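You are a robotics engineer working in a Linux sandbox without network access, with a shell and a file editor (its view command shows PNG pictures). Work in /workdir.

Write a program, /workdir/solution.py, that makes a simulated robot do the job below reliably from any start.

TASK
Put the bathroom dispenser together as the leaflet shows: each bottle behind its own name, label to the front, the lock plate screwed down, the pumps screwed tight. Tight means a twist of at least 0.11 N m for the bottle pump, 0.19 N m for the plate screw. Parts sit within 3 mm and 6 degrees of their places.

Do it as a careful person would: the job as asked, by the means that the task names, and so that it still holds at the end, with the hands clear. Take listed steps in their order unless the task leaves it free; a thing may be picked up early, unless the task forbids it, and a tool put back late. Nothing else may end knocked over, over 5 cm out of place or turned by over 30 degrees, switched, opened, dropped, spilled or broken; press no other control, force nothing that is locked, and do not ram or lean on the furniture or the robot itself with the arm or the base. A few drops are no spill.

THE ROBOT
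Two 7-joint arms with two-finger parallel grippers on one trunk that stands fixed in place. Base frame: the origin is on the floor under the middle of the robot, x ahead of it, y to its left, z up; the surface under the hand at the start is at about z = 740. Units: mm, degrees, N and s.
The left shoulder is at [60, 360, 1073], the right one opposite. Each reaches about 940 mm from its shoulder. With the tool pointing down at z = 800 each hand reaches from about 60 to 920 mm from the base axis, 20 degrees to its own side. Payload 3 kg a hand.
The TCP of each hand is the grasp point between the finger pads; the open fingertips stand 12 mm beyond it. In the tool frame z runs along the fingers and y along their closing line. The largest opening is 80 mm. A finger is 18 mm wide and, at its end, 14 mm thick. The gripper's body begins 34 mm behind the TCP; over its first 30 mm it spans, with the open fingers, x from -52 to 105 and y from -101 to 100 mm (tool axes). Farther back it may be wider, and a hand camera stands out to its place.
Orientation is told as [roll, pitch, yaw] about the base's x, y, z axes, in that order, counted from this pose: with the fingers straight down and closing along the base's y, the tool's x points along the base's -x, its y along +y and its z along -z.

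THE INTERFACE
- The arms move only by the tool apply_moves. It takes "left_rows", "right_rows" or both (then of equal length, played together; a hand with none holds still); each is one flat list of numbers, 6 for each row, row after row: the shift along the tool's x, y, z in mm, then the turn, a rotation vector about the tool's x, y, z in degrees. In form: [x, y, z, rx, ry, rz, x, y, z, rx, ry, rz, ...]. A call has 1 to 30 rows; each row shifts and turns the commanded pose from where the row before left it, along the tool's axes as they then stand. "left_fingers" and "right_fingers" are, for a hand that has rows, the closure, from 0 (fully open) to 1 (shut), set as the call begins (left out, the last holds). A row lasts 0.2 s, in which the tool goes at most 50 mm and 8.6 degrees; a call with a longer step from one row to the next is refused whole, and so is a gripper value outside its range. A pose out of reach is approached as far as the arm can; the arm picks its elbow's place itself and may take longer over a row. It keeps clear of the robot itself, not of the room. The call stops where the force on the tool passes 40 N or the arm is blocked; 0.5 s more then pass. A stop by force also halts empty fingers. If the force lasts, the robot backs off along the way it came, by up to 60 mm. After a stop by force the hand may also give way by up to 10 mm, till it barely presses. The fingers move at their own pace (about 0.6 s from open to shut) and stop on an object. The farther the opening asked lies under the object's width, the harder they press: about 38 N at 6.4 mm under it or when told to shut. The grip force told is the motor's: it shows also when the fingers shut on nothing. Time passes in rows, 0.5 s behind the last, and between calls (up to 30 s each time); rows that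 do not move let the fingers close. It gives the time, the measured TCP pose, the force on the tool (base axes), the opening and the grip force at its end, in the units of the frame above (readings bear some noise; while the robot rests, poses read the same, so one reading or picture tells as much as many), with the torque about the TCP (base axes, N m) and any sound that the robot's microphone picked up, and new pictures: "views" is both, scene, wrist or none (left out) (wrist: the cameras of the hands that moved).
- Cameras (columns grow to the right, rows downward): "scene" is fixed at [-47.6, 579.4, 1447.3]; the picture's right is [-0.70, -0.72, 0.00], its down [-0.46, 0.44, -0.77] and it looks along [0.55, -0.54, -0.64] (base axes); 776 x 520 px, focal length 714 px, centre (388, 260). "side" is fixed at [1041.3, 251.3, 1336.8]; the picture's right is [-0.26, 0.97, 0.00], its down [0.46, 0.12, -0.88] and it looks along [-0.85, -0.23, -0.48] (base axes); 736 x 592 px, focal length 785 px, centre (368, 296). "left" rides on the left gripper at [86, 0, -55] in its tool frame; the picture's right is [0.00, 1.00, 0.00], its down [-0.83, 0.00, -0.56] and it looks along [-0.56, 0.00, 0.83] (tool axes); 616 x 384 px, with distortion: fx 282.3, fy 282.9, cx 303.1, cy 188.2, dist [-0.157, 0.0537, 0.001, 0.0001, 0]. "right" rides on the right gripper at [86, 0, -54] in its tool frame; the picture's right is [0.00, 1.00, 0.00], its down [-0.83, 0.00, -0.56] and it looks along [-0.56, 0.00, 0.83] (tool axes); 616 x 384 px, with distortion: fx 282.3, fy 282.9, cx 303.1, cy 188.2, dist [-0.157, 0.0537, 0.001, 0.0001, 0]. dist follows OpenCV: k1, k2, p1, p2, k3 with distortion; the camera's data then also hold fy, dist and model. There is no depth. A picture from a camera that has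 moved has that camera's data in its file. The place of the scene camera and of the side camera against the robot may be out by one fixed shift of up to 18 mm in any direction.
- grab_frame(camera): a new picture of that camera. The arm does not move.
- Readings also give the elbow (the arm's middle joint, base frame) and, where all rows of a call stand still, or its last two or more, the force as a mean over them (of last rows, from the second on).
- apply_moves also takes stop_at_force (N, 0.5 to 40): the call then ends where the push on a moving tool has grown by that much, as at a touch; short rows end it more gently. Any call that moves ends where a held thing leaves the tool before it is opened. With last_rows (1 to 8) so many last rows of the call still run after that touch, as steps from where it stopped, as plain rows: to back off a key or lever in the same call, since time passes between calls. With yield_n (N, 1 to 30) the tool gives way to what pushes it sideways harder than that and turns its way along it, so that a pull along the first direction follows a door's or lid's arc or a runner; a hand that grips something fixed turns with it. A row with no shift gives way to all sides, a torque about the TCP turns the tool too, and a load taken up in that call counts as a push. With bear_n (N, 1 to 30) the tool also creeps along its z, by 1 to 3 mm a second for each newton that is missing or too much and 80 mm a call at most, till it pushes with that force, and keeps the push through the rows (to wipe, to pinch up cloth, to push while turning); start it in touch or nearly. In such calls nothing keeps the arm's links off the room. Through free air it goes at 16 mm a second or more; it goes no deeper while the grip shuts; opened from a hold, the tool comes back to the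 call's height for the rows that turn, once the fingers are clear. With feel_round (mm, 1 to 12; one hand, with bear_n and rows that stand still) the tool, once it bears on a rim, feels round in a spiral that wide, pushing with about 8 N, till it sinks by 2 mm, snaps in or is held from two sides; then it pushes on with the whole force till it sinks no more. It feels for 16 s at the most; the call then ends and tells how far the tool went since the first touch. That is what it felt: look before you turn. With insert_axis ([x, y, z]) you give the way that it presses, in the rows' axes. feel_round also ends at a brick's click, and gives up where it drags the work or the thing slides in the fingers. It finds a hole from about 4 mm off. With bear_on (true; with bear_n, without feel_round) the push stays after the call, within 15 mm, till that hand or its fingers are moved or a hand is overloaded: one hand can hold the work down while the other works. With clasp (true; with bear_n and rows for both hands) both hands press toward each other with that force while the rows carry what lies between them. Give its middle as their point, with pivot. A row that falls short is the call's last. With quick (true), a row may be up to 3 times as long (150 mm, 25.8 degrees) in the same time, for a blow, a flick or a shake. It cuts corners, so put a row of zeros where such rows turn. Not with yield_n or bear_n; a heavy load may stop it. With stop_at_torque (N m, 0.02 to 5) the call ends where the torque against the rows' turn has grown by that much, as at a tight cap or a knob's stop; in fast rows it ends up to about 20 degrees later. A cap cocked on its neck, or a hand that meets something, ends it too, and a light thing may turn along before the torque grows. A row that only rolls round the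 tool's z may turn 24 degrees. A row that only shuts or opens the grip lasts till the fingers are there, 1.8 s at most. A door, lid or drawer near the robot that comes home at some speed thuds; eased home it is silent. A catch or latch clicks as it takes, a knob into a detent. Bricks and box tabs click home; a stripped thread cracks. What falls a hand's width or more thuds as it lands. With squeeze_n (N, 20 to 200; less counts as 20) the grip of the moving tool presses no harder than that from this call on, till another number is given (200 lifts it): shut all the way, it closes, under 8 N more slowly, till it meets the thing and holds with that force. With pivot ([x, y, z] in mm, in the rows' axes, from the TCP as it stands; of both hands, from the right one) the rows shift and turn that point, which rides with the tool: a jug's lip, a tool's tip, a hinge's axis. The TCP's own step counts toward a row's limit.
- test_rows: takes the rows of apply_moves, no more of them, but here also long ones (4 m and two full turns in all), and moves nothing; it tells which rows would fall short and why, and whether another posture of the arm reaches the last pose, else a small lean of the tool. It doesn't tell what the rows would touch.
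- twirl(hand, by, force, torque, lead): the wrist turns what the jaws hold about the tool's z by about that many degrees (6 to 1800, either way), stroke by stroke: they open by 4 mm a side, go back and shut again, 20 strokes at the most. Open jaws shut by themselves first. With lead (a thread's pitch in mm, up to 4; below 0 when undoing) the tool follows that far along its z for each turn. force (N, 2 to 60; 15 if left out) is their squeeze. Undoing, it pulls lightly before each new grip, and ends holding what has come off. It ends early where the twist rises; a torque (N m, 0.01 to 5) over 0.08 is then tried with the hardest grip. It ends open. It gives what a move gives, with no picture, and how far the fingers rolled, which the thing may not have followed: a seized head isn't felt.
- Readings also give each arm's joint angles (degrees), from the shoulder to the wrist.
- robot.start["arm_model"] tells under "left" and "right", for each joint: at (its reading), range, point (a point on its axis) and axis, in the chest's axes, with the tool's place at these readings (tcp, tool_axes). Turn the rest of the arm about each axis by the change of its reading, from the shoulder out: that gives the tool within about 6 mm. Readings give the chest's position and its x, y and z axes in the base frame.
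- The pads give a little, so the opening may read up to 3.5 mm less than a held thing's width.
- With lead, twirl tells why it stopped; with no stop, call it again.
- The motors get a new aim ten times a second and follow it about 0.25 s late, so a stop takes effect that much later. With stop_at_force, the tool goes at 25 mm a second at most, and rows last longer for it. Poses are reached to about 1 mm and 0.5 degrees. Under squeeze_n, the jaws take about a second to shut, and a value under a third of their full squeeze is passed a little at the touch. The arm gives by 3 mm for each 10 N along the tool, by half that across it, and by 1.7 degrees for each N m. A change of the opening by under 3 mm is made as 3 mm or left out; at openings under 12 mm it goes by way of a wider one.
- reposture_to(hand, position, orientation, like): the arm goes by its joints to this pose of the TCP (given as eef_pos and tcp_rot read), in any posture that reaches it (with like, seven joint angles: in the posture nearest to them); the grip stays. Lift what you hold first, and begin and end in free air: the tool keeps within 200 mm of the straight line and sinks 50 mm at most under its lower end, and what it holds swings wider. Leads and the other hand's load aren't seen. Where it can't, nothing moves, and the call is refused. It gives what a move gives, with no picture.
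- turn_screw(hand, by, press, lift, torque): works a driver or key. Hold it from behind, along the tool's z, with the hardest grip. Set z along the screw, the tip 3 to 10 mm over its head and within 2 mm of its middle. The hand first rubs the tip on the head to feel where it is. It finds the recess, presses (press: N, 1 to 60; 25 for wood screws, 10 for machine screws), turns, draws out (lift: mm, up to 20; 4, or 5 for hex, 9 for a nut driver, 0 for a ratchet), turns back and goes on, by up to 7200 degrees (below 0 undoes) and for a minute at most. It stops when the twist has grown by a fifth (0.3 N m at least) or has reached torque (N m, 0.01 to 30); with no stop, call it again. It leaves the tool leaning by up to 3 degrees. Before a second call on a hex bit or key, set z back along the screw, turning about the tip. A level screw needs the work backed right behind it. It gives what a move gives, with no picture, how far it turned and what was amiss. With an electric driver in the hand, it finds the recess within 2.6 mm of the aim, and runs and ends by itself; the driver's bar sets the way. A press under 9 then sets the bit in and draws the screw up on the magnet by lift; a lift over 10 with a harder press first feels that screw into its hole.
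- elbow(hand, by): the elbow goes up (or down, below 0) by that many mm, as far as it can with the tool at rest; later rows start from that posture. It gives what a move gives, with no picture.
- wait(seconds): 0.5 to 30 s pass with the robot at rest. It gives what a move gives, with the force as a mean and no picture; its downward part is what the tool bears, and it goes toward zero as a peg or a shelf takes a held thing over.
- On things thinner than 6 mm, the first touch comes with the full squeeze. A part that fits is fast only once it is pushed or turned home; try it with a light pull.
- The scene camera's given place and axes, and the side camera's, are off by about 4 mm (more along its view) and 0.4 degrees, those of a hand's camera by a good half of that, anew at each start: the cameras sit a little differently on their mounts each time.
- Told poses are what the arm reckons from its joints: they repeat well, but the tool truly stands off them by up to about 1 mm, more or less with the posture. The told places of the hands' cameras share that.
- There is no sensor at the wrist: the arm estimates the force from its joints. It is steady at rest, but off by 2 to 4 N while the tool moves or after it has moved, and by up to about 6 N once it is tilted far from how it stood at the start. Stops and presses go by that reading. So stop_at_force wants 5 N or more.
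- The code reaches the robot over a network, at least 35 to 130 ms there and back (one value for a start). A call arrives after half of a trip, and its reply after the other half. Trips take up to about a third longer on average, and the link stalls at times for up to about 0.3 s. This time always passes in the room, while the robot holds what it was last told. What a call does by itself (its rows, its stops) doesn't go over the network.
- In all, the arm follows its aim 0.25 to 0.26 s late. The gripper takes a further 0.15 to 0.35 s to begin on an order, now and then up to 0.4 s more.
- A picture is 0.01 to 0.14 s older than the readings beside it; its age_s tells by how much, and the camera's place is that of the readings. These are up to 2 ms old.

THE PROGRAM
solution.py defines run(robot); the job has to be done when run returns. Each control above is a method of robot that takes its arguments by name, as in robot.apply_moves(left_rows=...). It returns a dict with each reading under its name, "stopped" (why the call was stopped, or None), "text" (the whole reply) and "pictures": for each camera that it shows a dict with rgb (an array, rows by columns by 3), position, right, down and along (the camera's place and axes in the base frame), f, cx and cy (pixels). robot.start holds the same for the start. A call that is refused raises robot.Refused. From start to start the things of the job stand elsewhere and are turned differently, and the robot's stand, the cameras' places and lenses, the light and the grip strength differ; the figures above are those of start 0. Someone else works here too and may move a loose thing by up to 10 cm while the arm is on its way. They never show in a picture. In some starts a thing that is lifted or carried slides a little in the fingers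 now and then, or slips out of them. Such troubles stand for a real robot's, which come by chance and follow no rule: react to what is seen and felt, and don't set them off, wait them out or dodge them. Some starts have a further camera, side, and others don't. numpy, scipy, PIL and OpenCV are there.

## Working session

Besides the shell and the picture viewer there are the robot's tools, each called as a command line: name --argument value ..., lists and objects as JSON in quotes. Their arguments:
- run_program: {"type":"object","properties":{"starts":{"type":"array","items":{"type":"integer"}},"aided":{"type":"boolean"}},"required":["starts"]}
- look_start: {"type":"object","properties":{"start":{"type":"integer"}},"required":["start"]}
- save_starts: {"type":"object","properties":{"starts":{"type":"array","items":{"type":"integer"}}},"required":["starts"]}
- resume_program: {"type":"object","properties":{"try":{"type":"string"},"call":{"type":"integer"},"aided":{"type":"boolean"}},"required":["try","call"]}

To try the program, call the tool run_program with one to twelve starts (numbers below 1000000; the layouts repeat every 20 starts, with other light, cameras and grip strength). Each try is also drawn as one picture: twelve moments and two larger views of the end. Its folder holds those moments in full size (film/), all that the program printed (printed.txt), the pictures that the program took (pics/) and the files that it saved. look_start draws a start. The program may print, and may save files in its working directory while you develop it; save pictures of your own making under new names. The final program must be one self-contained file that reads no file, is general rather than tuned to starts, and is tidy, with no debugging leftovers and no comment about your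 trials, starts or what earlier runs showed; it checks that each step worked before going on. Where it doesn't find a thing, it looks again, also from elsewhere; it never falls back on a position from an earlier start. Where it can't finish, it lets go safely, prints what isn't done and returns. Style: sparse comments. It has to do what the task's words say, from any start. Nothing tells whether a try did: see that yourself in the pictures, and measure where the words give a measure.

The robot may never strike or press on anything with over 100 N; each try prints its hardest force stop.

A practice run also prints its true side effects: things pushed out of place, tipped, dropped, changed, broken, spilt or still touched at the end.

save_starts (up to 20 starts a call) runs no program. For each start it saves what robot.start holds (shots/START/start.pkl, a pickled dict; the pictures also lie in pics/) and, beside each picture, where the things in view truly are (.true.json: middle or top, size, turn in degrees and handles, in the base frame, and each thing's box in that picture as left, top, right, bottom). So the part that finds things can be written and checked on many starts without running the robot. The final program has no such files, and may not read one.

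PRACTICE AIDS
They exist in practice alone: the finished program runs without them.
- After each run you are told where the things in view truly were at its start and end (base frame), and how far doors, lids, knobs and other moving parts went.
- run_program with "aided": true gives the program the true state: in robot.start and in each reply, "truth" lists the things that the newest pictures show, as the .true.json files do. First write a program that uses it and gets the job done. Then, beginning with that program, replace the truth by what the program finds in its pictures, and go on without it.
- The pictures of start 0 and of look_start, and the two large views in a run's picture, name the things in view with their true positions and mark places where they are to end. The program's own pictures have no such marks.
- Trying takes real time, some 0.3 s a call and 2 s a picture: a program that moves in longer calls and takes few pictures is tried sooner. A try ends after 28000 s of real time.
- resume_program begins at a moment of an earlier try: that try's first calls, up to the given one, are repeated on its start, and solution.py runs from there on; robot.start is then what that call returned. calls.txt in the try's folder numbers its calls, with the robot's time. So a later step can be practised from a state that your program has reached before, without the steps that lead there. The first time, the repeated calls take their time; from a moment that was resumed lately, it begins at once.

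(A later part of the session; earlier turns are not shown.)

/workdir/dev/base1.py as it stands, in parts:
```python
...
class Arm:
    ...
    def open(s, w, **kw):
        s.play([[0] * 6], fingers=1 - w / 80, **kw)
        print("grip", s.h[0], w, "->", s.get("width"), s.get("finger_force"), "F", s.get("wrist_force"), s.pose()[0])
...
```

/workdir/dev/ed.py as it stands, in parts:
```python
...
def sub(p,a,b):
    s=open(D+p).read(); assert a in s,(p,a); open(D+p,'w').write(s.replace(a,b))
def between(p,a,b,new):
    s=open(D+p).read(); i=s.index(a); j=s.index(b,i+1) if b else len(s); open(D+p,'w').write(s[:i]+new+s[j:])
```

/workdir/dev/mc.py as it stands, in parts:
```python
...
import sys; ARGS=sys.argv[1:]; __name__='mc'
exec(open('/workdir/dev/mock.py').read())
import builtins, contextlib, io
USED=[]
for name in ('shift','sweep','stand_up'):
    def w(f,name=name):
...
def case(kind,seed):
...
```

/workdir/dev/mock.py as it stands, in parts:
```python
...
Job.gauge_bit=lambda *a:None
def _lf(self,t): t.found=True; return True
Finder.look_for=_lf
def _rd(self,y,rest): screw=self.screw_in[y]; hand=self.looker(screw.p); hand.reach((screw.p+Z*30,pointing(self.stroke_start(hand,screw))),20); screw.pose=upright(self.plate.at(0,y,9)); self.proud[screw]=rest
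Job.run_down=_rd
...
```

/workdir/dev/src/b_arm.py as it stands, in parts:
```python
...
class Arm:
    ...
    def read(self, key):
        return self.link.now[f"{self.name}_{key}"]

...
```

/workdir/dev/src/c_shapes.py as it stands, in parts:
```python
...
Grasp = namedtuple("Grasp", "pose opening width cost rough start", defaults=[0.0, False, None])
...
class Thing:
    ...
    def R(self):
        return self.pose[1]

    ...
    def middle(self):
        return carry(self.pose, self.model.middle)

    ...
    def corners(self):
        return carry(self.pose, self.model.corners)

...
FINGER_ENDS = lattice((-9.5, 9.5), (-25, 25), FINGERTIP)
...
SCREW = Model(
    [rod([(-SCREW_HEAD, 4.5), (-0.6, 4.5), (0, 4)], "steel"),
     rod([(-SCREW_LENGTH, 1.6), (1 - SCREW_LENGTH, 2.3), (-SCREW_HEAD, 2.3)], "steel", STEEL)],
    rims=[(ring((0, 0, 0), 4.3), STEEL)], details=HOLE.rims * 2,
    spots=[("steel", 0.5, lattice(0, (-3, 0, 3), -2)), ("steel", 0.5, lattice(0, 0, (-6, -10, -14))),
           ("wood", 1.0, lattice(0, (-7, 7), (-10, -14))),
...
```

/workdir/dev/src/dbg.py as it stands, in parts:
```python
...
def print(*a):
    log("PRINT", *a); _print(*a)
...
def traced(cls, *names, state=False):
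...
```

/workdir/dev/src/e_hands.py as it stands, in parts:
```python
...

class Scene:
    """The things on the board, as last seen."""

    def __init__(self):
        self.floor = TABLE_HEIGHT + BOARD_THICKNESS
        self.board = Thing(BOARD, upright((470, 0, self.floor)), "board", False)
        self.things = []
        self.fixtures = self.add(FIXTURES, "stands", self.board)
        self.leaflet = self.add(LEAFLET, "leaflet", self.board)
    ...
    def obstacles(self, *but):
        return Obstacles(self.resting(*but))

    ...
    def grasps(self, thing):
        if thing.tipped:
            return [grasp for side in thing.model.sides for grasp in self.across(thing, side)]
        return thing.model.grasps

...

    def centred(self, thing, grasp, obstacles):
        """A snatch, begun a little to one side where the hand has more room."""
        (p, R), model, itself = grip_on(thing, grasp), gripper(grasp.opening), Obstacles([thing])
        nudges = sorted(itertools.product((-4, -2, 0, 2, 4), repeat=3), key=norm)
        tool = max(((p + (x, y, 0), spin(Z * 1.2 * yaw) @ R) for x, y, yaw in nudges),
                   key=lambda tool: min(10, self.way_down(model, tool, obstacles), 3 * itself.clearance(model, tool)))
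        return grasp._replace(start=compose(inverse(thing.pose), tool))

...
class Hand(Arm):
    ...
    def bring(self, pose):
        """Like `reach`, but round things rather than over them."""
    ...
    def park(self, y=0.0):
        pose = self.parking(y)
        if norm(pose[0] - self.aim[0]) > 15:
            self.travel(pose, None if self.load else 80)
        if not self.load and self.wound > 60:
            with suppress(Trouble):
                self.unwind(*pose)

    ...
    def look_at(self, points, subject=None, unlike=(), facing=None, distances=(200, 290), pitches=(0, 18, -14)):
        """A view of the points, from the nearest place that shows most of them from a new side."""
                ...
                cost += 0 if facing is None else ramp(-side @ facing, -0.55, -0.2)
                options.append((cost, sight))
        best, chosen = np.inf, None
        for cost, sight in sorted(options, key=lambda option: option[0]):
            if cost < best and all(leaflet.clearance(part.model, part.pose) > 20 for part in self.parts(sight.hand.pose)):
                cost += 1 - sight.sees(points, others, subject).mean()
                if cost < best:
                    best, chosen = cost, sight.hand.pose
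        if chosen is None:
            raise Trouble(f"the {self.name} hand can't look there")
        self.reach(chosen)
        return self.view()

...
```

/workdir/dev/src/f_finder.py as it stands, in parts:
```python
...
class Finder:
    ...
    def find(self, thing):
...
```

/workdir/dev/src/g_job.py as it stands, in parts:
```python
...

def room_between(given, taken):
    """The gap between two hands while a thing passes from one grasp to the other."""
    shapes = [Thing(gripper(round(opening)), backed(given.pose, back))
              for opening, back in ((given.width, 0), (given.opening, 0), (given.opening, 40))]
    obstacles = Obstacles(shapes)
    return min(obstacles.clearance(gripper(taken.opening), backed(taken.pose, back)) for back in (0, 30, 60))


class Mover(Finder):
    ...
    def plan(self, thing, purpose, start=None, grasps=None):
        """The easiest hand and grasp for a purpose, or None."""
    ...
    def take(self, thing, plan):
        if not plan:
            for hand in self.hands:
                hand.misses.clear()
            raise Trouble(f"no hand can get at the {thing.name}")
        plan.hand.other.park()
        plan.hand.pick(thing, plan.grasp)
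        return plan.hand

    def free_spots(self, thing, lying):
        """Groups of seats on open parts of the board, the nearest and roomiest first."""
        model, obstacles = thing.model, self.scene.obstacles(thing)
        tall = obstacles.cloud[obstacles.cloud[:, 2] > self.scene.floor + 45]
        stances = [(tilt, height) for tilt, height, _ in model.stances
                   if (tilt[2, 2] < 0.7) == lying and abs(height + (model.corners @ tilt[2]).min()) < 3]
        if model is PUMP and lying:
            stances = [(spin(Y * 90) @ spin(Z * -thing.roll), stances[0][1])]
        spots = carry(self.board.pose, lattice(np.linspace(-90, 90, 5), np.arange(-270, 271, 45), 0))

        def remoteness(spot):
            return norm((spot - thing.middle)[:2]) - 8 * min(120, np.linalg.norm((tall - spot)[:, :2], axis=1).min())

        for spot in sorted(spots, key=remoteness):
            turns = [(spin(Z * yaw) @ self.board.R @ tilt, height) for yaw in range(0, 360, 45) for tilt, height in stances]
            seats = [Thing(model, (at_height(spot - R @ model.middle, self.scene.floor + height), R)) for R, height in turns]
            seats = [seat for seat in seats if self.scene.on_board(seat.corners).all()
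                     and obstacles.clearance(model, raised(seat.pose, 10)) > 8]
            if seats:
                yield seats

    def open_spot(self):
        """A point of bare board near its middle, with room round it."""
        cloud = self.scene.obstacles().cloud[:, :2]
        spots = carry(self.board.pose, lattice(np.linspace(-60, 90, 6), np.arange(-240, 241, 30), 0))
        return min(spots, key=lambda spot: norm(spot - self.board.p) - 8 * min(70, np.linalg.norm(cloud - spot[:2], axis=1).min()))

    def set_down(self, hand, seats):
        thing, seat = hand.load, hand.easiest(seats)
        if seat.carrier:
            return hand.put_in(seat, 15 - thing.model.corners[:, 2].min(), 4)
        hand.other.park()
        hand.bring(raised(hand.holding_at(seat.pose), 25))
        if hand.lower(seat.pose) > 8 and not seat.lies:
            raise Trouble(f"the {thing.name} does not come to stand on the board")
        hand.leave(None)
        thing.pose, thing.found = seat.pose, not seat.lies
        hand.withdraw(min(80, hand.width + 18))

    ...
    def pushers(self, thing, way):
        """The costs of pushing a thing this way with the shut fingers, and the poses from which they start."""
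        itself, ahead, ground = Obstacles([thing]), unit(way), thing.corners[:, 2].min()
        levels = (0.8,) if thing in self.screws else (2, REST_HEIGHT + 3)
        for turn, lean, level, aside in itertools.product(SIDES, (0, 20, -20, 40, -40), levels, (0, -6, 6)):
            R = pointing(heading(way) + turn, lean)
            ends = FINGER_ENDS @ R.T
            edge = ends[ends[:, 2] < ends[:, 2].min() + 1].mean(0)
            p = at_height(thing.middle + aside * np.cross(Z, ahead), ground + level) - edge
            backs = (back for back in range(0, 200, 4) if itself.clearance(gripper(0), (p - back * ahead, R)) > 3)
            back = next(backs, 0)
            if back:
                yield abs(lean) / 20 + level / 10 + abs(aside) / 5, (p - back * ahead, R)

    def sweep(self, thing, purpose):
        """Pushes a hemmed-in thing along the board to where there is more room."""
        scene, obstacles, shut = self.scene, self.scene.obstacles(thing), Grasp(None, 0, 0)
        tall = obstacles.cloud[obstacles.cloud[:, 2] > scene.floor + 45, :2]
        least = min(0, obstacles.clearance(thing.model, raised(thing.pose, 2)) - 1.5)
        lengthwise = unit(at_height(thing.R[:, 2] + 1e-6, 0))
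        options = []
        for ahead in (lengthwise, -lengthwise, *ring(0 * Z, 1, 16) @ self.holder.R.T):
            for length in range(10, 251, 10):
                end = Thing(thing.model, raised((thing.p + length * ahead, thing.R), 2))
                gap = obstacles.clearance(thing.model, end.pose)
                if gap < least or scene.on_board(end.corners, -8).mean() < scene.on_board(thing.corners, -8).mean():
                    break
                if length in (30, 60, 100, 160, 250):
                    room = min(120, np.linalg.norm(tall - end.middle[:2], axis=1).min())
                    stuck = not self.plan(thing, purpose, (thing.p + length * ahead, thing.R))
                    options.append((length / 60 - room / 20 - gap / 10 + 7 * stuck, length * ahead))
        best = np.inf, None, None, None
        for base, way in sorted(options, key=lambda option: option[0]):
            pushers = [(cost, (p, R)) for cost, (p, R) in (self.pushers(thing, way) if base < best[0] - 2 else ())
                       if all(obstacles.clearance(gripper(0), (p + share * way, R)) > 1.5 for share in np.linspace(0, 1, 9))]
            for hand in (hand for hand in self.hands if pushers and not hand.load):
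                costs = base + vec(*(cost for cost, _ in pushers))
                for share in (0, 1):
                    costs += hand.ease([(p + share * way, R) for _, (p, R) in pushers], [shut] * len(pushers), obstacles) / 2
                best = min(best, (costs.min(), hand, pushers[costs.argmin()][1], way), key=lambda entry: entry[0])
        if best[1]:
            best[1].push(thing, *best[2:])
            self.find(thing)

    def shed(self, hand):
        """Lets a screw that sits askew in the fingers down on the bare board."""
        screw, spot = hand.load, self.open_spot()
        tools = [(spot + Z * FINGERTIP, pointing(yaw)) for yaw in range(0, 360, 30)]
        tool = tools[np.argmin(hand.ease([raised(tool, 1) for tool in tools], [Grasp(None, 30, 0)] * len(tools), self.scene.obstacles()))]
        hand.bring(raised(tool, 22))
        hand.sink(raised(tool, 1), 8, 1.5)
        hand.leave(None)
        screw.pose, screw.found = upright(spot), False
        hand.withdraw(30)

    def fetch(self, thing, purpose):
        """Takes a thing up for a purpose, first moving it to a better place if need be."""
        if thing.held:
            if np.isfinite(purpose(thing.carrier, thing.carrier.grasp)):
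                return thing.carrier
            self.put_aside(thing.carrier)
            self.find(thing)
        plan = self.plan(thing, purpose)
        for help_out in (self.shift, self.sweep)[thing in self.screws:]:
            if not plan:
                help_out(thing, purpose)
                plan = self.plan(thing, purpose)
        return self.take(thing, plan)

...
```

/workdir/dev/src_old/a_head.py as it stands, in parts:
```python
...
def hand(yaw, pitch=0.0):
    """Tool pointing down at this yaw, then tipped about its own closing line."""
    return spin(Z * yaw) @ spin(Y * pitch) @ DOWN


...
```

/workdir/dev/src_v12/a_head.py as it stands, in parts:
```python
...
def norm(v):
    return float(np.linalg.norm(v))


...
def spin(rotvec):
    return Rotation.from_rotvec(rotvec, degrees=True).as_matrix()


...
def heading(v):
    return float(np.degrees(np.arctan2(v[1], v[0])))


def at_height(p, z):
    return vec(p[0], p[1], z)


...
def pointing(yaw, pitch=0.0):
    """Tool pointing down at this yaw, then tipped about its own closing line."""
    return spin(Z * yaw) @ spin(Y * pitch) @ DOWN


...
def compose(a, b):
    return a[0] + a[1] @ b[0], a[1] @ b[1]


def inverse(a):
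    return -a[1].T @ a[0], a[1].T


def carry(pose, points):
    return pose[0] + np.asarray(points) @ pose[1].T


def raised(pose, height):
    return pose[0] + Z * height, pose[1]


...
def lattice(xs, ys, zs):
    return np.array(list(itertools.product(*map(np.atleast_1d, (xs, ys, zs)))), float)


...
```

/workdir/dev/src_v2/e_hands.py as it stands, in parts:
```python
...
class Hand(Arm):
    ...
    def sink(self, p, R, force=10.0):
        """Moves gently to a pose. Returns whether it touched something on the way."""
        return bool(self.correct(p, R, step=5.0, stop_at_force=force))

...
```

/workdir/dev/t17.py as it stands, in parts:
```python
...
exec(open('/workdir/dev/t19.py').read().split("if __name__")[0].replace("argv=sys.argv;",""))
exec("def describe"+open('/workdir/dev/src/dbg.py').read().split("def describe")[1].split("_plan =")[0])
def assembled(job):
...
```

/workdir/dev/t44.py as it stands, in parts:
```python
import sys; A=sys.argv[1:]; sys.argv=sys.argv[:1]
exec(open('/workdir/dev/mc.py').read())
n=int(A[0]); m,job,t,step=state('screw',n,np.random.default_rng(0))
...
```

```bash
cd /workdir; python3 - <<'E'
exec(open('/workdir/dev/ed.py').read())
sub('e_hands.py','''class Scene:''','''def fingertips_at(point, R):
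    """The tool's pose that has the lowest edge of the fingers at a point."""
    ends = FINGER_ENDS @ R.T
    return point - ends[ends[:, 2] < ends[:, 2].min() + 1].mean(0), R


class Scene:''')
sub('e_hands.py','''    def centred(self''','''    def pinches(self, screw):
        """Ways to pick a lying screw up anyhow. The fingers turn it into line as they shut."""
        point = at_height(screw.middle, screw.corners[:, 2].min() + 0.8)
        for skew, half, lean in itertools.product((0, 25, -25, 50, -50), (0, 180), (0, 30, -30, 50, -50)):
            pose = compose(inverse(screw.pose), fingertips_at(point, pointing(heading(screw.R[:, 2]) + half + skew, lean)))
            yield Grasp(pose, 20 + abs(skew) // 4, 0, abs(skew) / 25 + abs(lean) / 30, True, pose)

    def centred(self''')
between('g_job.py','''            R = pointing(heading(way) + turn, lean)''','''            backs = (''','''            p, R = fingertips_at(at_height(thing.middle + aside * np.cross(Z, ahead), ground + level), pointing(heading(way) + turn, lean))
''')
between('g_job.py','''    def open_spot(self):''','''    def set_down''','''    def open_spot(self, elbow_room=0):
        """A point of bare board near its middle, and this far from tall things."""
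        cloud = self.scene.obstacles().cloud
        tall = cloud[cloud[:, 2] > self.scene.floor + 45]
        spots = carry(self.board.pose, lattice(np.linspace(-60, 90, 6), np.arange(-240, 241, 30), 0))
        return min(spots, key=lambda spot: norm(spot - self.board.p) - 8 * room_at(spot, cloud, 70) - 8 * room_at(spot, tall, elbow_room))

''')
sub('g_job.py','''def room_between(''','''def room_at(spot, cloud, enough):
    return np.linalg.norm((cloud - spot)[:, :2], axis=1).min(initial=enough)


def room_between(''')
sub('g_job.py','''        def remoteness(spot):
            return norm((spot - thing.middle)[:2]) - 8 * min(120, np.linalg.norm((tall - spot)[:, :2], axis=1).min())

        for spot in sorted(spots, key=remoteness):''','''        for spot in sorted(spots, key=lambda spot: norm((spot - thing.middle)[:2]) - 8 * room_at(spot, tall, 120)):''')
sub('g_job.py','''scene.floor + 45, :2]''','''scene.floor + 45]''')
sub('g_job.py','''                    room = min(120, np.linalg.norm(tall - end.middle[:2], axis=1).min())
                    stuck = not self.plan(thing, purpose, (thing.p + length * ahead, thing.R))
                    options.append((length / 60 - room / 20 - gap / 10 + 7 * stuck, length * ahead))''','''                    stuck = not self.plan(thing, purpose, (thing.p + length * ahead, thing.R), grasps)
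                    options.append((length / 60 - room_at(end.middle, tall, 120) / 20 - gap / 10 + 7 * stuck, length * ahead))''')
sub('g_job.py','''    def sweep(self, thing, purpose):''','''    def sweep(self, thing, purpose, grasps=None):''')
sub('g_job.py','''hand.load, self.open_spot()
''','''hand.load, self.open_spot(170)
''')
sub('g_job.py','''        """Lets a screw that sits askew in the fingers down on the bare board."""''','''        """Lets a screw that sits anyhow in the fingers down on an open part of the board."""''')
sub('g_job.py','''        hand.bring(raised(tool, 22))
        hand.sink(raised(tool, 1), 8, 1.5)''','''        hand.other.park()
        hand.bring(raised(tool, 22))
        hand.sink(raised(tool, 1), 8, 1.5)''')
sub('g_job.py','''    def fetch(self, thing, purpose):''','''    def gather(self, screw, _):
        """Gets a hemmed-in screw out into the open."""
        if not self.plan(screw, anything, grasps=list(self.scene.pinches(screw))):
            self.sweep(screw, anything, list(self.scene.pinches(screw)))
        self.shed(self.take(screw, self.plan(screw, anything, grasps=list(self.scene.pinches(screw)))))
        self.find(screw)

    def fetch(self, thing, purpose):''')
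sub('g_job.py','''        for help_out in (self.shift, self.sweep)[thing in self.screws:]:''','''        for help_out in (self.gather,) if thing in self.screws else (self.shift, self.sweep):''')
sub('e_hands.py','''        for skew, half, lean in itertools.product((0, 25, -25, 50, -50), (0, 180), (0, 30, -30, 50, -50)):
            pose = compose(inverse(screw.pose), fingertips_at(point, pointing(heading(screw.R[:, 2]) + half + skew, lean)))
            yield Grasp(pose, 20 + abs(skew) // 4, 0, abs(skew) / 25 + abs(lean) / 30, True, pose)
''','''        grasps = []
        for skew, half, lean in itertools.product((0, 25, -25, 50, -50), (0, 180), (0, 30, -30, 50, -50)):
            pose = compose(inverse(screw.pose), fingertips_at(point, pointing(heading(screw.R[:, 2]) + half + skew, lean)))
            grasps.append(Grasp(pose, 20 + abs(skew) // 4, 0, abs(skew) / 25 + abs(lean) / 30, True, pose))
        return grasps
''')
sub('g_job.py','list(self.scene.pinches(screw))','self.scene.pinches(screw)')
s=open('dev/mock.py').read()
s=s.replace("def _lf(self,t): t.found=True; return True","""def _lf(self,t):
    if t.model is SCREW and not t.carrier and not t.lies: t.pose=(at_height(t.p,755.2),spin(Z*np.random.uniform(0,360))@spin(Y*78))
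    t.found=True; return True""")
open('dev/mock.py','w').write(s)
s=open('dev/mc.py').read()
s=s.replace("('shift','sweep','stand_up')","('shift','sweep','stand_up','gather')")
open('dev/mc.py','w').write(s)
s=open('dev/src/dbg.py').read()
print([l for l in s.split('\n') if 'traced(' in l])
E
sed -n 1,108p dev/src/a_head.py | grep -n "def pointing" -A4; grep -n "^Side\|^Grasp\|^FINGER_ENDS" dev/src/*.py; sed -i 's/"sweep"/"sweep", "gather", "shed"/' dev/src/dbg.py
(timeout 570 python3 dev/mc.py screw 20 0 -v > mc/a.txt 2>&1 &) ; timeout 570 python3 dev/mc.py screw 20 20 -v > mc/b.txt 2>&1; sleep 20; cat mc/a.txt mc/b.txt | grep " ga\|fails\|Err" | cut -c1-130
```

```text
['def traced(cls, *names, state=False):', 'traced(Finder, "survey", "calibrate", "find", "spot", "read_label", "read_tags")', 'traced(Hand, "pick", "push", "hover", "withdraw", "find_load")', 'traced(Hand, "close_on", "lower", "is_caught", state=True)', 'traced(Arm, "sink", "settle", state=True)', 'traced(Mover, "hand_over", "set_down", "fetch", "shift", "sweep", "shed", "stand_up", "put_aside")', 'traced(Job, "seat_bottle", "lay_plate", "take_plate", "take_driver", "return_driver", "start_screw", "run_down", "tighten_screw", "set_pump", "tighten_pump")']
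62:def pointing(yaw, pitch=0.0):
63-    """Tool pointing down at this yaw, then tipped about its own closing line."""
64-    return spin(Z * yaw) @ spin(Y * pitch) @ DOWN
65-
66-
dev/src/c_shapes.py:46:Grasp = namedtuple("Grasp", "pose opening width cost rough start", defaults=[0.0, False, None])
dev/src/c_shapes.py:48:Side = namedtuple("Side", "station opening width leans back", defaults=[(0,), 0.0])
dev/src/c_shapes.py:208:FINGER_ENDS = lattice((-9.5, 9.5), (-25, 25), FINGERTIP)
0 L17 [ -8. -10.] yaw 15 ga 3s  
3 L16 [ 12. -14.] yaw 85 ga 3s  
5 L13 [-31. 115.] yaw -69 ga 2s  
7 L18 [-33. -56.] yaw -37 ga 3s  
8 L14 [-27. -64.] yaw -47 sw ga 11s  left hs -6
9 L8  [-123.  145.] yaw 103 sw ga 5s  left hs -2
10 L15 [ 2. 28.] yaw -62 ga 3s  
12 L12 [ 33. 154.] yaw -19 ga 3s  
17 L14 [ -50. -104.] yaw 58 ga 3s  
19 L11 [ 12. -20.] yaw -27 ga 3s  
screw fails 4 of 20 sweeps 2
20 L17 [  6. 114.] yaw 44 sw ga 14s  right hs -4
26 L17 [ 87. 233.] yaw 24 ga 2s  
27 L0  [-26.  35.] yaw -25 ga 3s  
30 L2  [-78.  32.] yaw 154 sw ga 17s  left hs -1
32 L17 [ 27. -25.] yaw 136 ga 3s  
33 L17 [ -12. -144.] yaw -33 ga 3s  
34 L1  [-29.  68.] yaw 174 sw ga 10s  left hs -7
39 L19 [ -3. -53.] yaw -166 ga 3s  
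screw fails 4 of 20 sweeps 4
```

```bash
cd /workdir; cat mc/a.txt mc/b.txt | grep "no hand\|can't" | cut -c1-130; (nohup python3 dev/mock.py 0 4 9 17 > mc/mock.txt 2>&1 &); timeout 400 python3 - <<'E'
import sys; sys.argv=sys.argv[:1]
exec(open('/workdir/dev/mc.py').read())
import pdb
for seed in (14,):
    print(case('pump',seed)[1])
E
sleep 100; cut -c1-250 mc/mock.txt
```

```text
2 L16 [ -42. -257.] yaw 107 sw- sw- sw- sw- 50s no hand can get at the screw 
4 L14 [ 93. 146.] yaw -176 sw- sw- sw- sw- 46s no hand can get at the screw 
6 L8  [ 73. 145.] yaw -117 sw- sw- sw- sw- 54s no hand can get at the screw 
14 L3  [-117. -320.] yaw 130 sw- sw- sw- sw- 40s no hand can get at the screw 
23 L0  [ -19. -241.] yaw -129 sw- sw- sw- sw- 64s no hand can get at the screw 
31 L10 [35. 93.] yaw 170 sw- sw- sw- sw- 46s no hand can get at the screw 
35 L2  [ 60. 156.] yaw 165 sw sw- sw- sw- 56s no hand can get at the screw left hs -5
37 L3  [-100.  146.] yaw -122 sw- sw- sw- sw- 4s no hand can get at the screw 
14 L3  [-72. 225.] yaw 168  3s the left hand can't look there 
L0 (428, 50) 36s lotion:r4.1 shampo:r2.9 lock p:r0.6 shower:l0.1 screw:r3.4 screw:r4.3 screwd:l0.5 pump:r0.0 pump:l0.6 pump:l0.9
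     start_screw: right load hits stands -0; hand_over: hands near 13; set_pump: right load hits stands -6; set_pump: left load hits stands -6
src:234: UserWarning: Gimbal lock detected. Setting third angle to zero since it is not possible to uniquely determine all angles.
L4 (378, 0) 36s lotion:r0.8 shampo:r2.8 lock p:r0.8 shower:l0.3 screw:r3.8 screw:r0.8 screw:r5.9 screwd:l0.7 pump:r0.1 pump:l0.8 pump:l2.5
     start_screw: right load hits stands -0; hand_over: hands near 13; set_pump: right load hits stands -6; set_pump: left load hits stands -6
```

```bash
cd /workdir; python3 - <<'E'
exec(open('/workdir/dev/ed.py').read())
sub('e_hands.py','''        if chosen is None:
            raise Trouble''','''        if chosen is None and max(distances) < 400:
            return self.look_at(points, subject, unlike, facing, (200, 300, 400))
        if chosen is None:
            raise Trouble''')
sub('g_job.py','(0, 20, -20, 40, -40), levels','(0, 20, -20, 40, -40, 52, -52), levels')
E
cut -c1-250 mc/mock.txt | tail -4; dev/mk.sh dev/src/dbg.py dev/e14.py
(nohup sh -c 'python3 dev/mc.py screw 60 0 -v > mc/screw.txt; python3 dev/mc.py plate 30 0 -v > mc/plate.txt; python3 dev/mc.py driver 60 100 -v > mc/driver.txt' >/dev/null 2>&1 &) ; (nohup sh -c 'python3 dev/mc.py bottle 40 100 -v > mc/bottle.txt' >/dev/null 2>&1 &)
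```

```text
L4 (378, 0) 36s lotion:r0.8 shampo:r2.8 lock p:r0.8 shower:l0.3 screw:r3.8 screw:r0.8 screw:r5.9 screwd:l0.7 pump:r0.1 pump:l0.8 pump:l2.5
     start_screw: right load hits stands -0; hand_over: hands near 13; set_pump: right load hits stands -6; set_pump: left load hits stands -6
L9 (528, -100) 34s lotion:r0.4 shampo:l0.9 lock p:r0.4 shower:l0.4 screw:r3.4 screw:r7.7 screwd:l1.1 pump:r0.0 pump:r0.1 pump:r0.0
     start_screw: right load hits stands -0; hand_over: hands near 13; set_pump: right load hits stands -6
2824 solution.py
```

run_program --starts '[77,83,84,85,86,87,88,89]' --aided true

```text
start 77: the program ran to its end; ended at 2172 s after 1256 calls; force stops 0; side effects: none; picture: runs/053_start77/film.png
truly, at the start (base frame, mm): shampoo dispenser bottle middle [503.0, 300.0, 817.0], turned -90.0 degrees; shower gel dispenser bottle middle [661.0, 290.0, 817.0], turned 111.0 degrees; lotion dispenser bottle middle [568.0, 205.0, 817.0], turned -90.0 degrees; lock plate middle [558.0, 0.0, 764.0], turned -90.0 degrees; bottle pump middle [501.0, -205.0, 823.0], turned -90.0 degrees; bottle pump middle [541.0, -295.0, 823.0], turned -90.0 degrees; bottle pump middle [631.0, -225.0, 823.0], turned -90.0 degrees; plate screw middle [491.0, 178.0, 754.0], turned -86.0 degrees; plate screw middle [478.0, 85.0, 762.0], turned -90.0 degrees; dispenser holder middle [663.0, 0.0, 811.0], turned -90.0 degrees; cross screwdriver middle [478.0, -60.0, 765.0], turned -90.0 degrees; dispenser job board middle [578.0, 0.0, 800.0], turned -90.0 degrees; dispenser leaflet middle [838.0, -4.0, 873.0], turned -91.0 degrees
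truly, at the end (base frame, mm): shampoo dispenser bottle middle [663.0, 71.0, 829.0], turned -91.0 degrees; shower gel dispenser bottle middle [663.0, 1.0, 829.0], turned -90.0 degrees; lotion dispenser bottle middle [664.0, -69.0, 829.0], turned -91.0 degrees; lock plate middle [664.0, 1.0, 875.0], turned -90.0 degrees; bottle pump middle [657.0, 1.0, 860.0], turned -88.0 degrees; bottle pump middle [656.0, 71.0, 860.0], turned -89.0 degrees; bottle pump middle [657.0, -69.0, 860.0], turned -91.0 degrees; plate screw middle [662.0, 123.0, 873.0], turned -35.0 degrees; plate screw middle [665.0, -121.0, 873.0], turned 110.0 degrees
Could not put the screwdriver back: the right arm was stopped: out of reach.
Could not tighten the pump on the lotion bottle: it got tight at the wrong angle.

start 83: the program ran to its end; ended at 1870 s after 1126 calls; force stops 0; side effects: none; picture: runs/053_start83/film.png
truly, at the start (base frame, mm): shampoo dispenser bottle middle [294.0, 212.0, 817.0], turned -7.0 degrees; shower gel dispenser bottle middle [454.0, 183.0, 817.0], turned -35.0 degrees; lotion dispenser bottle middle [368.0, 155.0, 817.0], turned -90.0 degrees; lock plate middle [358.0, -50.0, 764.0], turned -90.0 degrees; bottle pump middle [301.0, -255.0, 823.0], turned -90.0 degrees; bottle pump middle [341.0, -345.0, 823.0], turned -90.0 degrees; bottle pump middle [431.0, -275.0, 823.0], turned -90.0 degrees; plate screw middle [278.0, 95.0, 762.0], turned -90.0 degrees; plate screw middle [278.0, 35.0, 762.0], turned -90.0 degrees; dispenser leaflet middle [640.0, -47.0, 873.0], turned -90.0 degrees; dispenser holder middle [463.0, -50.0, 811.0], turned -90.0 degrees; dispenser job board middle [378.0, -50.0, 800.0], turned -90.0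 degrees
truly, at the end (base frame, mm): shampoo dispenser bottle middle [462.0, 20.0, 829.0], turned -91.0 degrees; shower gel dispenser bottle middle [462.0, -50.0, 829.0], turned -91.0 degrees; lotion dispenser bottle middle [462.0, -120.0, 829.0], turned -91.0 degrees; lock plate middle [462.0, -51.0, 875.0], turned -90.0 degrees; bottle pump middle [455.0, -50.0, 860.0], turned -90.0 degrees; bottle pump middle [455.0, 20.0, 860.0], turned -90.0 degrees; bottle pump middle [455.0, -120.0, 860.0], turned -91.0 degrees; plate screw middle [462.0, 72.0, 873.0], turned 93.0 degrees; plate screw middle [462.0, -172.0, 873.0], turned 110.0 degrees
Could not tighten the right screw: the right arm was stopped: stopped in row 21 (right hand): the held thing left the tool; the commanded pose is now the measured one.
Could not tighten the right screw: the right arm was stopped: stopped in row 7 (right hand): the held thing left the tool; the commanded pose is now the measured one.
Could not put the screwdriver back: the right arm was stopped: stopped in row 1 (right hand): the held thing left the tool; the commanded pose is now the measured one.
Could not put the screwdriver back: the screwdriver does not come to rest in its place.
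Could not put the screwdriver back: the screwdriver does not come to rest in its place.
Could not take stock: the screwdriver does not come to rest in its place.

start 84: the program ran to its end; ended at 2394 s after 1274 calls; force stops 3, the hardest at 40 N; side effects: none; picture: runs/053_start84/film.png
truly, at the start (base frame, mm): shampoo dispenser bottle middle [303.0, 300.0, 817.0], turned -90.0 degrees; shower gel dispenser bottle middle [455.0, 308.0, 817.0], turned -112.0 degrees; lotion dispenser bottle middle [356.0, 224.0, 817.0], turned 163.0 degrees; lock plate middle [358.0, 0.0, 764.0], turned -90.0 degrees; bottle pump middle [301.0, -205.0, 823.0], turned -90.0 degrees; bottle pump middle [345.0, -266.0, 764.0], turned -79.0 degrees; bottle pump middle [431.0, -225.0, 823.0], turned -90.0 degrees; plate screw middle [263.0, 207.0, 753.0], turned 87.0 degrees; plate screw middle [278.0, 85.0, 762.0], turned -90.0 degrees; dispenser leaflet middle [640.0, -24.0, 873.0], turned -91.0 degrees; dispenser holder middle [463.0, 0.0, 811.0], turned -90.0 degrees; dispenser job board middle [378.0, 0.0, 800.0], turned -90.0 degrees; cross screwdriver middle [278.0, -60.0, 765.0], turned -90.0 degrees
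truly, at the end (base frame, mm): shampoo dispenser bottle middle [462.0, 71.0, 829.0], turned -91.0 degrees; shower gel dispenser bottle middle [461.0, 1.0, 829.0], turned -91.0 degrees; lotion dispenser bottle middle [461.0, -69.0, 829.0], turned -91.0 degrees; lock plate middle [462.0, 1.0, 875.0], turned -90.0 degrees; bottle pump middle [455.0, 1.0, 860.0], turned -91.0 degrees; bottle pump middle [455.0, 70.0, 860.0], turned -89.0 degrees; bottle pump middle [454.0, -70.0, 860.0], turned -89.0 degrees; plate screw middle [462.0, 123.0, 873.0], turned -46.0 degrees; plate screw middle [461.0, -121.0, 873.0], turned 108.0 degrees
Could not tighten the right screw: the right arm was stopped: stopped in row 11 (right hand): the held thing left the tool; the commanded pose is now the measured one.
Could not tighten the right screw: the screwdriver is not where it was.
Could not tighten the right screw: the screwdriver was not found.
Could not tighten the right screw: the screwdriver slipped in the fingers.
Could not put the screwdriver back: the right arm was stopped: stopped in row 13 (right hand): the held thing left the tool; the commanded pose is now the measured one.
Could not put the screwdriver back: the screwdriver does not come to rest in its place.
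Could not take stock: the screwdriver slipped in the fingers.

start 85: the program ran to its end; ended at 1758 s after 1078 calls; force stops 0; side effects: none; picture: runs/053_start85/film.png
truly, at the start (base frame, mm): shampoo dispenser bottle middle [386.0, 278.0, 817.0], turned -65.0 degrees; shower gel dispenser bottle middle [548.0, 290.0, 817.0], turned -90.0 degrees; lotion dispenser bottle middle [468.0, 205.0, 817.0], turned -90.0 degrees; lock plate middle [458.0, 0.0, 764.0], turned -90.0 degrees; bottle pump middle [401.0, -205.0, 823.0], turned -90.0 degrees; bottle pump middle [441.0, -295.0, 823.0], turned -90.0 degrees; bottle pump middle [531.0, -225.0, 823.0], turned -90.0 degrees; plate screw middle [378.0, 145.0, 762.0], turned -90.0 degrees; plate screw middle [378.0, 85.0, 762.0], turned -90.0 degrees; dispenser holder middle [563.0, 0.0, 811.0], turned -90.0 degrees; cross screwdriver middle [378.0, -60.0, 765.0], turned -90.0 degrees; dispenser job board middle [478.0, 0.0, 800.0], turned -90.0 degrees; dispenser leaflet middle [738.0, 17.0, 873.0], turned -91.0 degrees
truly, at the end (base frame, mm): shampoo dispenser bottle middle [563.0, 70.0, 829.0], turned -91.0 degrees; shower gel dispenser bottle middle [563.0, 0.0, 829.0], turned -91.0 degrees; lotion dispenser bottle middle [563.0, -70.0, 829.0], turned -91.0 degrees; lock plate middle [562.0, 0.0, 875.0], turned -90.0 degrees; bottle pump middle [556.0, 0.0, 860.0], turned -91.0 degrees; bottle pump middle [556.0, 70.0, 860.0], turned -90.0 degrees; bottle pump middle [556.0, -70.0, 860.0], turned -91.0 degrees; plate screw middle [563.0, 122.0, 873.0], turned 112.0 degrees; plate screw middle [562.0, -122.0, 873.0], turned 107.0 degrees
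Could not seat the shower gel bottle: the left arm was stopped: stopped in row 10 (left hand): the held thing left the tool; the commanded pose is now the measured one.
Could not tighten the pump on the shampoo bottle: it got tight at the wrong angle.

start 86: the program ran to its end; ended at 1612 s after 977 calls; force stops 0; side effects: none; picture: runs/053_start86/film.png
truly, at the start (base frame, mm): shampoo dispenser bottle middle [403.0, 350.0, 817.0], turned -90.0 degrees; shower gel dispenser bottle middle [548.0, 340.0, 817.0], turned -90.0 degrees; lotion dispenser bottle middle [468.0, 255.0, 817.0], turned -90.0 degrees; lock plate middle [458.0, 50.0, 764.0], turned -90.0 degrees; bottle pump middle [401.0, -155.0, 823.0], turned -90.0 degrees; bottle pump middle [441.0, -245.0, 823.0], turned -90.0 degrees; bottle pump middle [531.0, -175.0, 823.0], turned -90.0 degrees; plate screw middle [378.0, 195.0, 762.0], turned -90.0 degrees; plate screw middle [378.0, 135.0, 762.0], turned -90.0 degrees; dispenser leaflet middle [732.0, 8.0, 873.0], turned -90.0 degrees; dispenser holder middle [563.0, 50.0, 811.0], turned -90.0 degrees; dispenser job board middle [478.0, 50.0, 800.0], turned -90.0 degrees; cross screwdriver middle [378.0, -10.0, 765.0], turned -90.0 degrees
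truly, at the end (base frame, mm): shampoo dispenser bottle middle [562.0, 120.0, 829.0], turned -91.0 degrees; shower gel dispenser bottle middle [562.0, 50.0, 829.0], turned -91.0 degrees; lotion dispenser bottle middle [562.0, -20.0, 829.0], turned -91.0 degrees; lock plate middle [563.0, 50.0, 875.0], turned -90.0 degrees; bottle pump middle [555.0, 50.0, 860.0], turned -91.0 degrees; bottle pump middle [555.0, 120.0, 860.0], turned -90.0 degrees; bottle pump middle [555.0, -20.0, 860.0], turned -91.0 degrees; plate screw middle [562.0, 172.0, 873.0], turned 119.0 degrees; plate screw middle [562.0, -72.0, 873.0], turned 119.0 degrees
Could not put a pump on the shampoo bottle: the right arm was stopped: stopped in row 19 (right hand): the held thing left the tool; the commanded pose is now the measured one.

start 87: the program ran to its end; ended at 1830 s after 1037 calls; force stops 0; side effects: none; picture: runs/053_start87/film.png
truly, at the start (base frame, mm): shampoo dispenser bottle middle [353.0, 200.0, 817.0], turned -90.0 degrees; shower gel dispenser bottle middle [498.0, 190.0, 817.0], turned -90.0 degrees; lotion dispenser bottle middle [418.0, 105.0, 817.0], turned -90.0 degrees; lock plate middle [408.0, -100.0, 764.0], turned -90.0 degrees; bottle pump middle [351.0, -305.0, 823.0], turned -90.0 degrees; bottle pump middle [404.0, -345.0, 764.0], turned 59.0 degrees; bottle pump middle [481.0, -325.0, 823.0], turned -90.0 degrees; plate screw middle [328.0, 45.0, 762.0], turned -90.0 degrees; plate screw middle [328.0, -15.0, 762.0], turned -90.0 degrees; dispenser leaflet middle [684.0, -82.0, 873.0], turned -91.0 degrees; cross screwdriver middle [328.0, -160.0, 765.0], turned -90.0 degrees; dispenser holder middle [513.0, -100.0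, 811.0], turned -90.0 degrees
truly, at the end (base frame, mm): shampoo dispenser bottle middle [512.0, -30.0, 829.0], turned -91.0 degrees; shower gel dispenser bottle middle [512.0, -100.0, 829.0], turned -91.0 degrees; lotion dispenser bottle middle [513.0, -170.0, 829.0], turned -91.0 degrees; lock plate middle [513.0, -100.0, 875.0], turned -90.0 degrees; bottle pump middle [506.0, -100.0, 860.0], turned -91.0 degrees; bottle pump middle [506.0, -30.0, 860.0], turned -90.0 degrees; bottle pump middle [506.0, -170.0, 860.0], turned -90.0 degrees; plate screw middle [512.0, 22.0, 873.0], turned 116.0 degrees; plate screw middle [513.0, -222.0, 873.0], turned 129.0 degrees
Could not put a pump on the shampoo bottle: the pump was not gripped well.
Could not put a pump on the shampoo bottle: the pump was not gripped well.
Could not put a pump on the shampoo bottle: the pump slipped in the fingers.

start 88: the program ran to its end; ended at 1636 s after 950 calls; force stops 0; side effects: none; picture: runs/053_start88/film.png
truly, at the start (base frame, mm): shampoo dispenser bottle middle [403.0, 250.0, 817.0], turned -90.0 degrees; shower gel dispenser bottle middle [548.0, 240.0, 817.0], turned -90.0 degrees; lotion dispenser bottle middle [468.0, 155.0, 817.0], turned -90.0 degrees; lock plate middle [458.0, -50.0, 764.0], turned -90.0 degrees; bottle pump middle [401.0, -255.0, 823.0], turned -90.0 degrees; bottle pump middle [458.0, -322.0, 764.0], turned -166.0 degrees; bottle pump middle [531.0, -275.0, 823.0], turned -90.0 degrees; plate screw middle [378.0, 95.0, 762.0], turned -90.0 degrees; plate screw middle [378.0, 35.0, 762.0], turned -90.0 degrees; dispenser leaflet middle [735.0, -50.0, 873.0], turned -90.0 degrees; dispenser holder middle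 [563.0, -50.0, 811.0], turned -90.0 degrees; cross screwdriver middle [378.0, -110.0, 765.0], turned -90.0 degrees; dispenser job board middle [478.0, -50.0, 800.0], turned -90.0 degrees
truly, at the end (base frame, mm): shampoo dispenser bottle middle [563.0, 20.0, 829.0], turned -91.0 degrees; shower gel dispenser bottle middle [563.0, -50.0, 829.0], turned -91.0 degrees; lotion dispenser bottle middle [563.0, -120.0, 829.0], turned -91.0 degrees; lock plate middle [563.0, -50.0, 875.0], turned -90.0 degrees; bottle pump middle [556.0, -50.0, 860.0], turned -90.0 degrees; bottle pump middle [556.0, 20.0, 860.0], turned -89.0 degrees; bottle pump middle [556.0, -120.0, 860.0], turned -90.0 degrees; plate screw middle [562.0, 72.0, 873.0], turned 113.0 degrees; plate screw middle [563.0, -172.0, 873.0], turned 78.0 degrees

start 89: the program ran to its end; ended at 2466 s after 1393 calls; force stops 0; side effects: none; picture: runs/053_start89/film.png
truly, at the start (base frame, mm): shampoo dispenser bottle middle [449.0, 175.0, 817.0], turned 82.0 degrees; shower gel dispenser bottle middle [598.0, 190.0, 817.0], turned -90.0 degrees; lotion dispenser bottle middle [518.0, 105.0, 817.0], turned -90.0 degrees; lock plate middle [508.0, -100.0, 764.0], turned -90.0 degrees; bottle pump middle [451.0, -305.0, 823.0], turned -90.0 degrees; bottle pump middle [491.0, -395.0, 823.0], turned -90.0 degrees; bottle pump middle [581.0, -325.0, 823.0], turned -90.0 degrees; plate screw middle [447.0, 88.0, 754.0], turned -56.0 degrees; plate screw middle [428.0, -15.0, 762.0], turned -90.0 degrees; cross screwdriver middle [428.0, -160.0, 765.0], turned -90.0 degrees; dispenser holder middle [613.0, -100.0, 811.0], turned -90.0 degrees; dispenser job board middle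 [528.0, -100.0, 800.0], turned -90.0 degrees; dispenser leaflet middle [785.0, -100.0, 873.0], turned -90.0 degrees
truly, at the end (base frame, mm): shampoo dispenser bottle middle [614.0, -31.0, 829.0], turned -92.0 degrees; shower gel dispenser bottle middle [612.0, -101.0, 829.0], turned -92.0 degrees; lotion dispenser bottle middle [611.0, -170.0, 829.0], turned -91.0 degrees; lock plate middle [612.0, -100.0, 875.0], turned -91.0 degrees; bottle pump middle [606.0, -100.0, 860.0], turned -92.0 degrees; bottle pump middle [607.0, -30.0, 860.0], turned -91.0 degrees; bottle pump middle [605.0, -170.0, 860.0], turned -90.0 degrees; plate screw middle [615.0, 21.0, 873.0], turned 17.0 degrees; plate screw middle [610.0, -223.0, 873.0], turned 140.0 degrees
Could not seat the lotion bottle: the right arm was stopped: stopped in row 3 (right hand): the held thing left the tool; the commanded pose is now the measured one.
Could not take stock: the lotion bottle slipped in the fingers.
Could not put in the left screw: the left arm was stopped: stopped in row 23 (left hand): the held thing left the tool; the commanded pose is now the measured one.
Could not put in the left screw: the screw was not gripped well.
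Could not put in the left screw: the screw was not gripped well.
Could not put in the left screw: the screw was not gripped well.
Could not put in the left screw: the screw was not gripped well.
Could not put in the left screw: the screw is not where it was.
Could not put in the left screw: the screw was not gripped well.
Could not put in the left screw: the screw was not gripped well.
Could not put in the left screw: the screw is not where it was.
Could not tighten the right screw: the left arm was stopped: stopped in row 28 (left hand): the held thing left the tool; the commanded pose is now the measured one.
Could not tighten the left screw: the right arm was stopped: stopped in row 6 (right hand): the held thing left the tool; the commanded pose is now the measured one.
```

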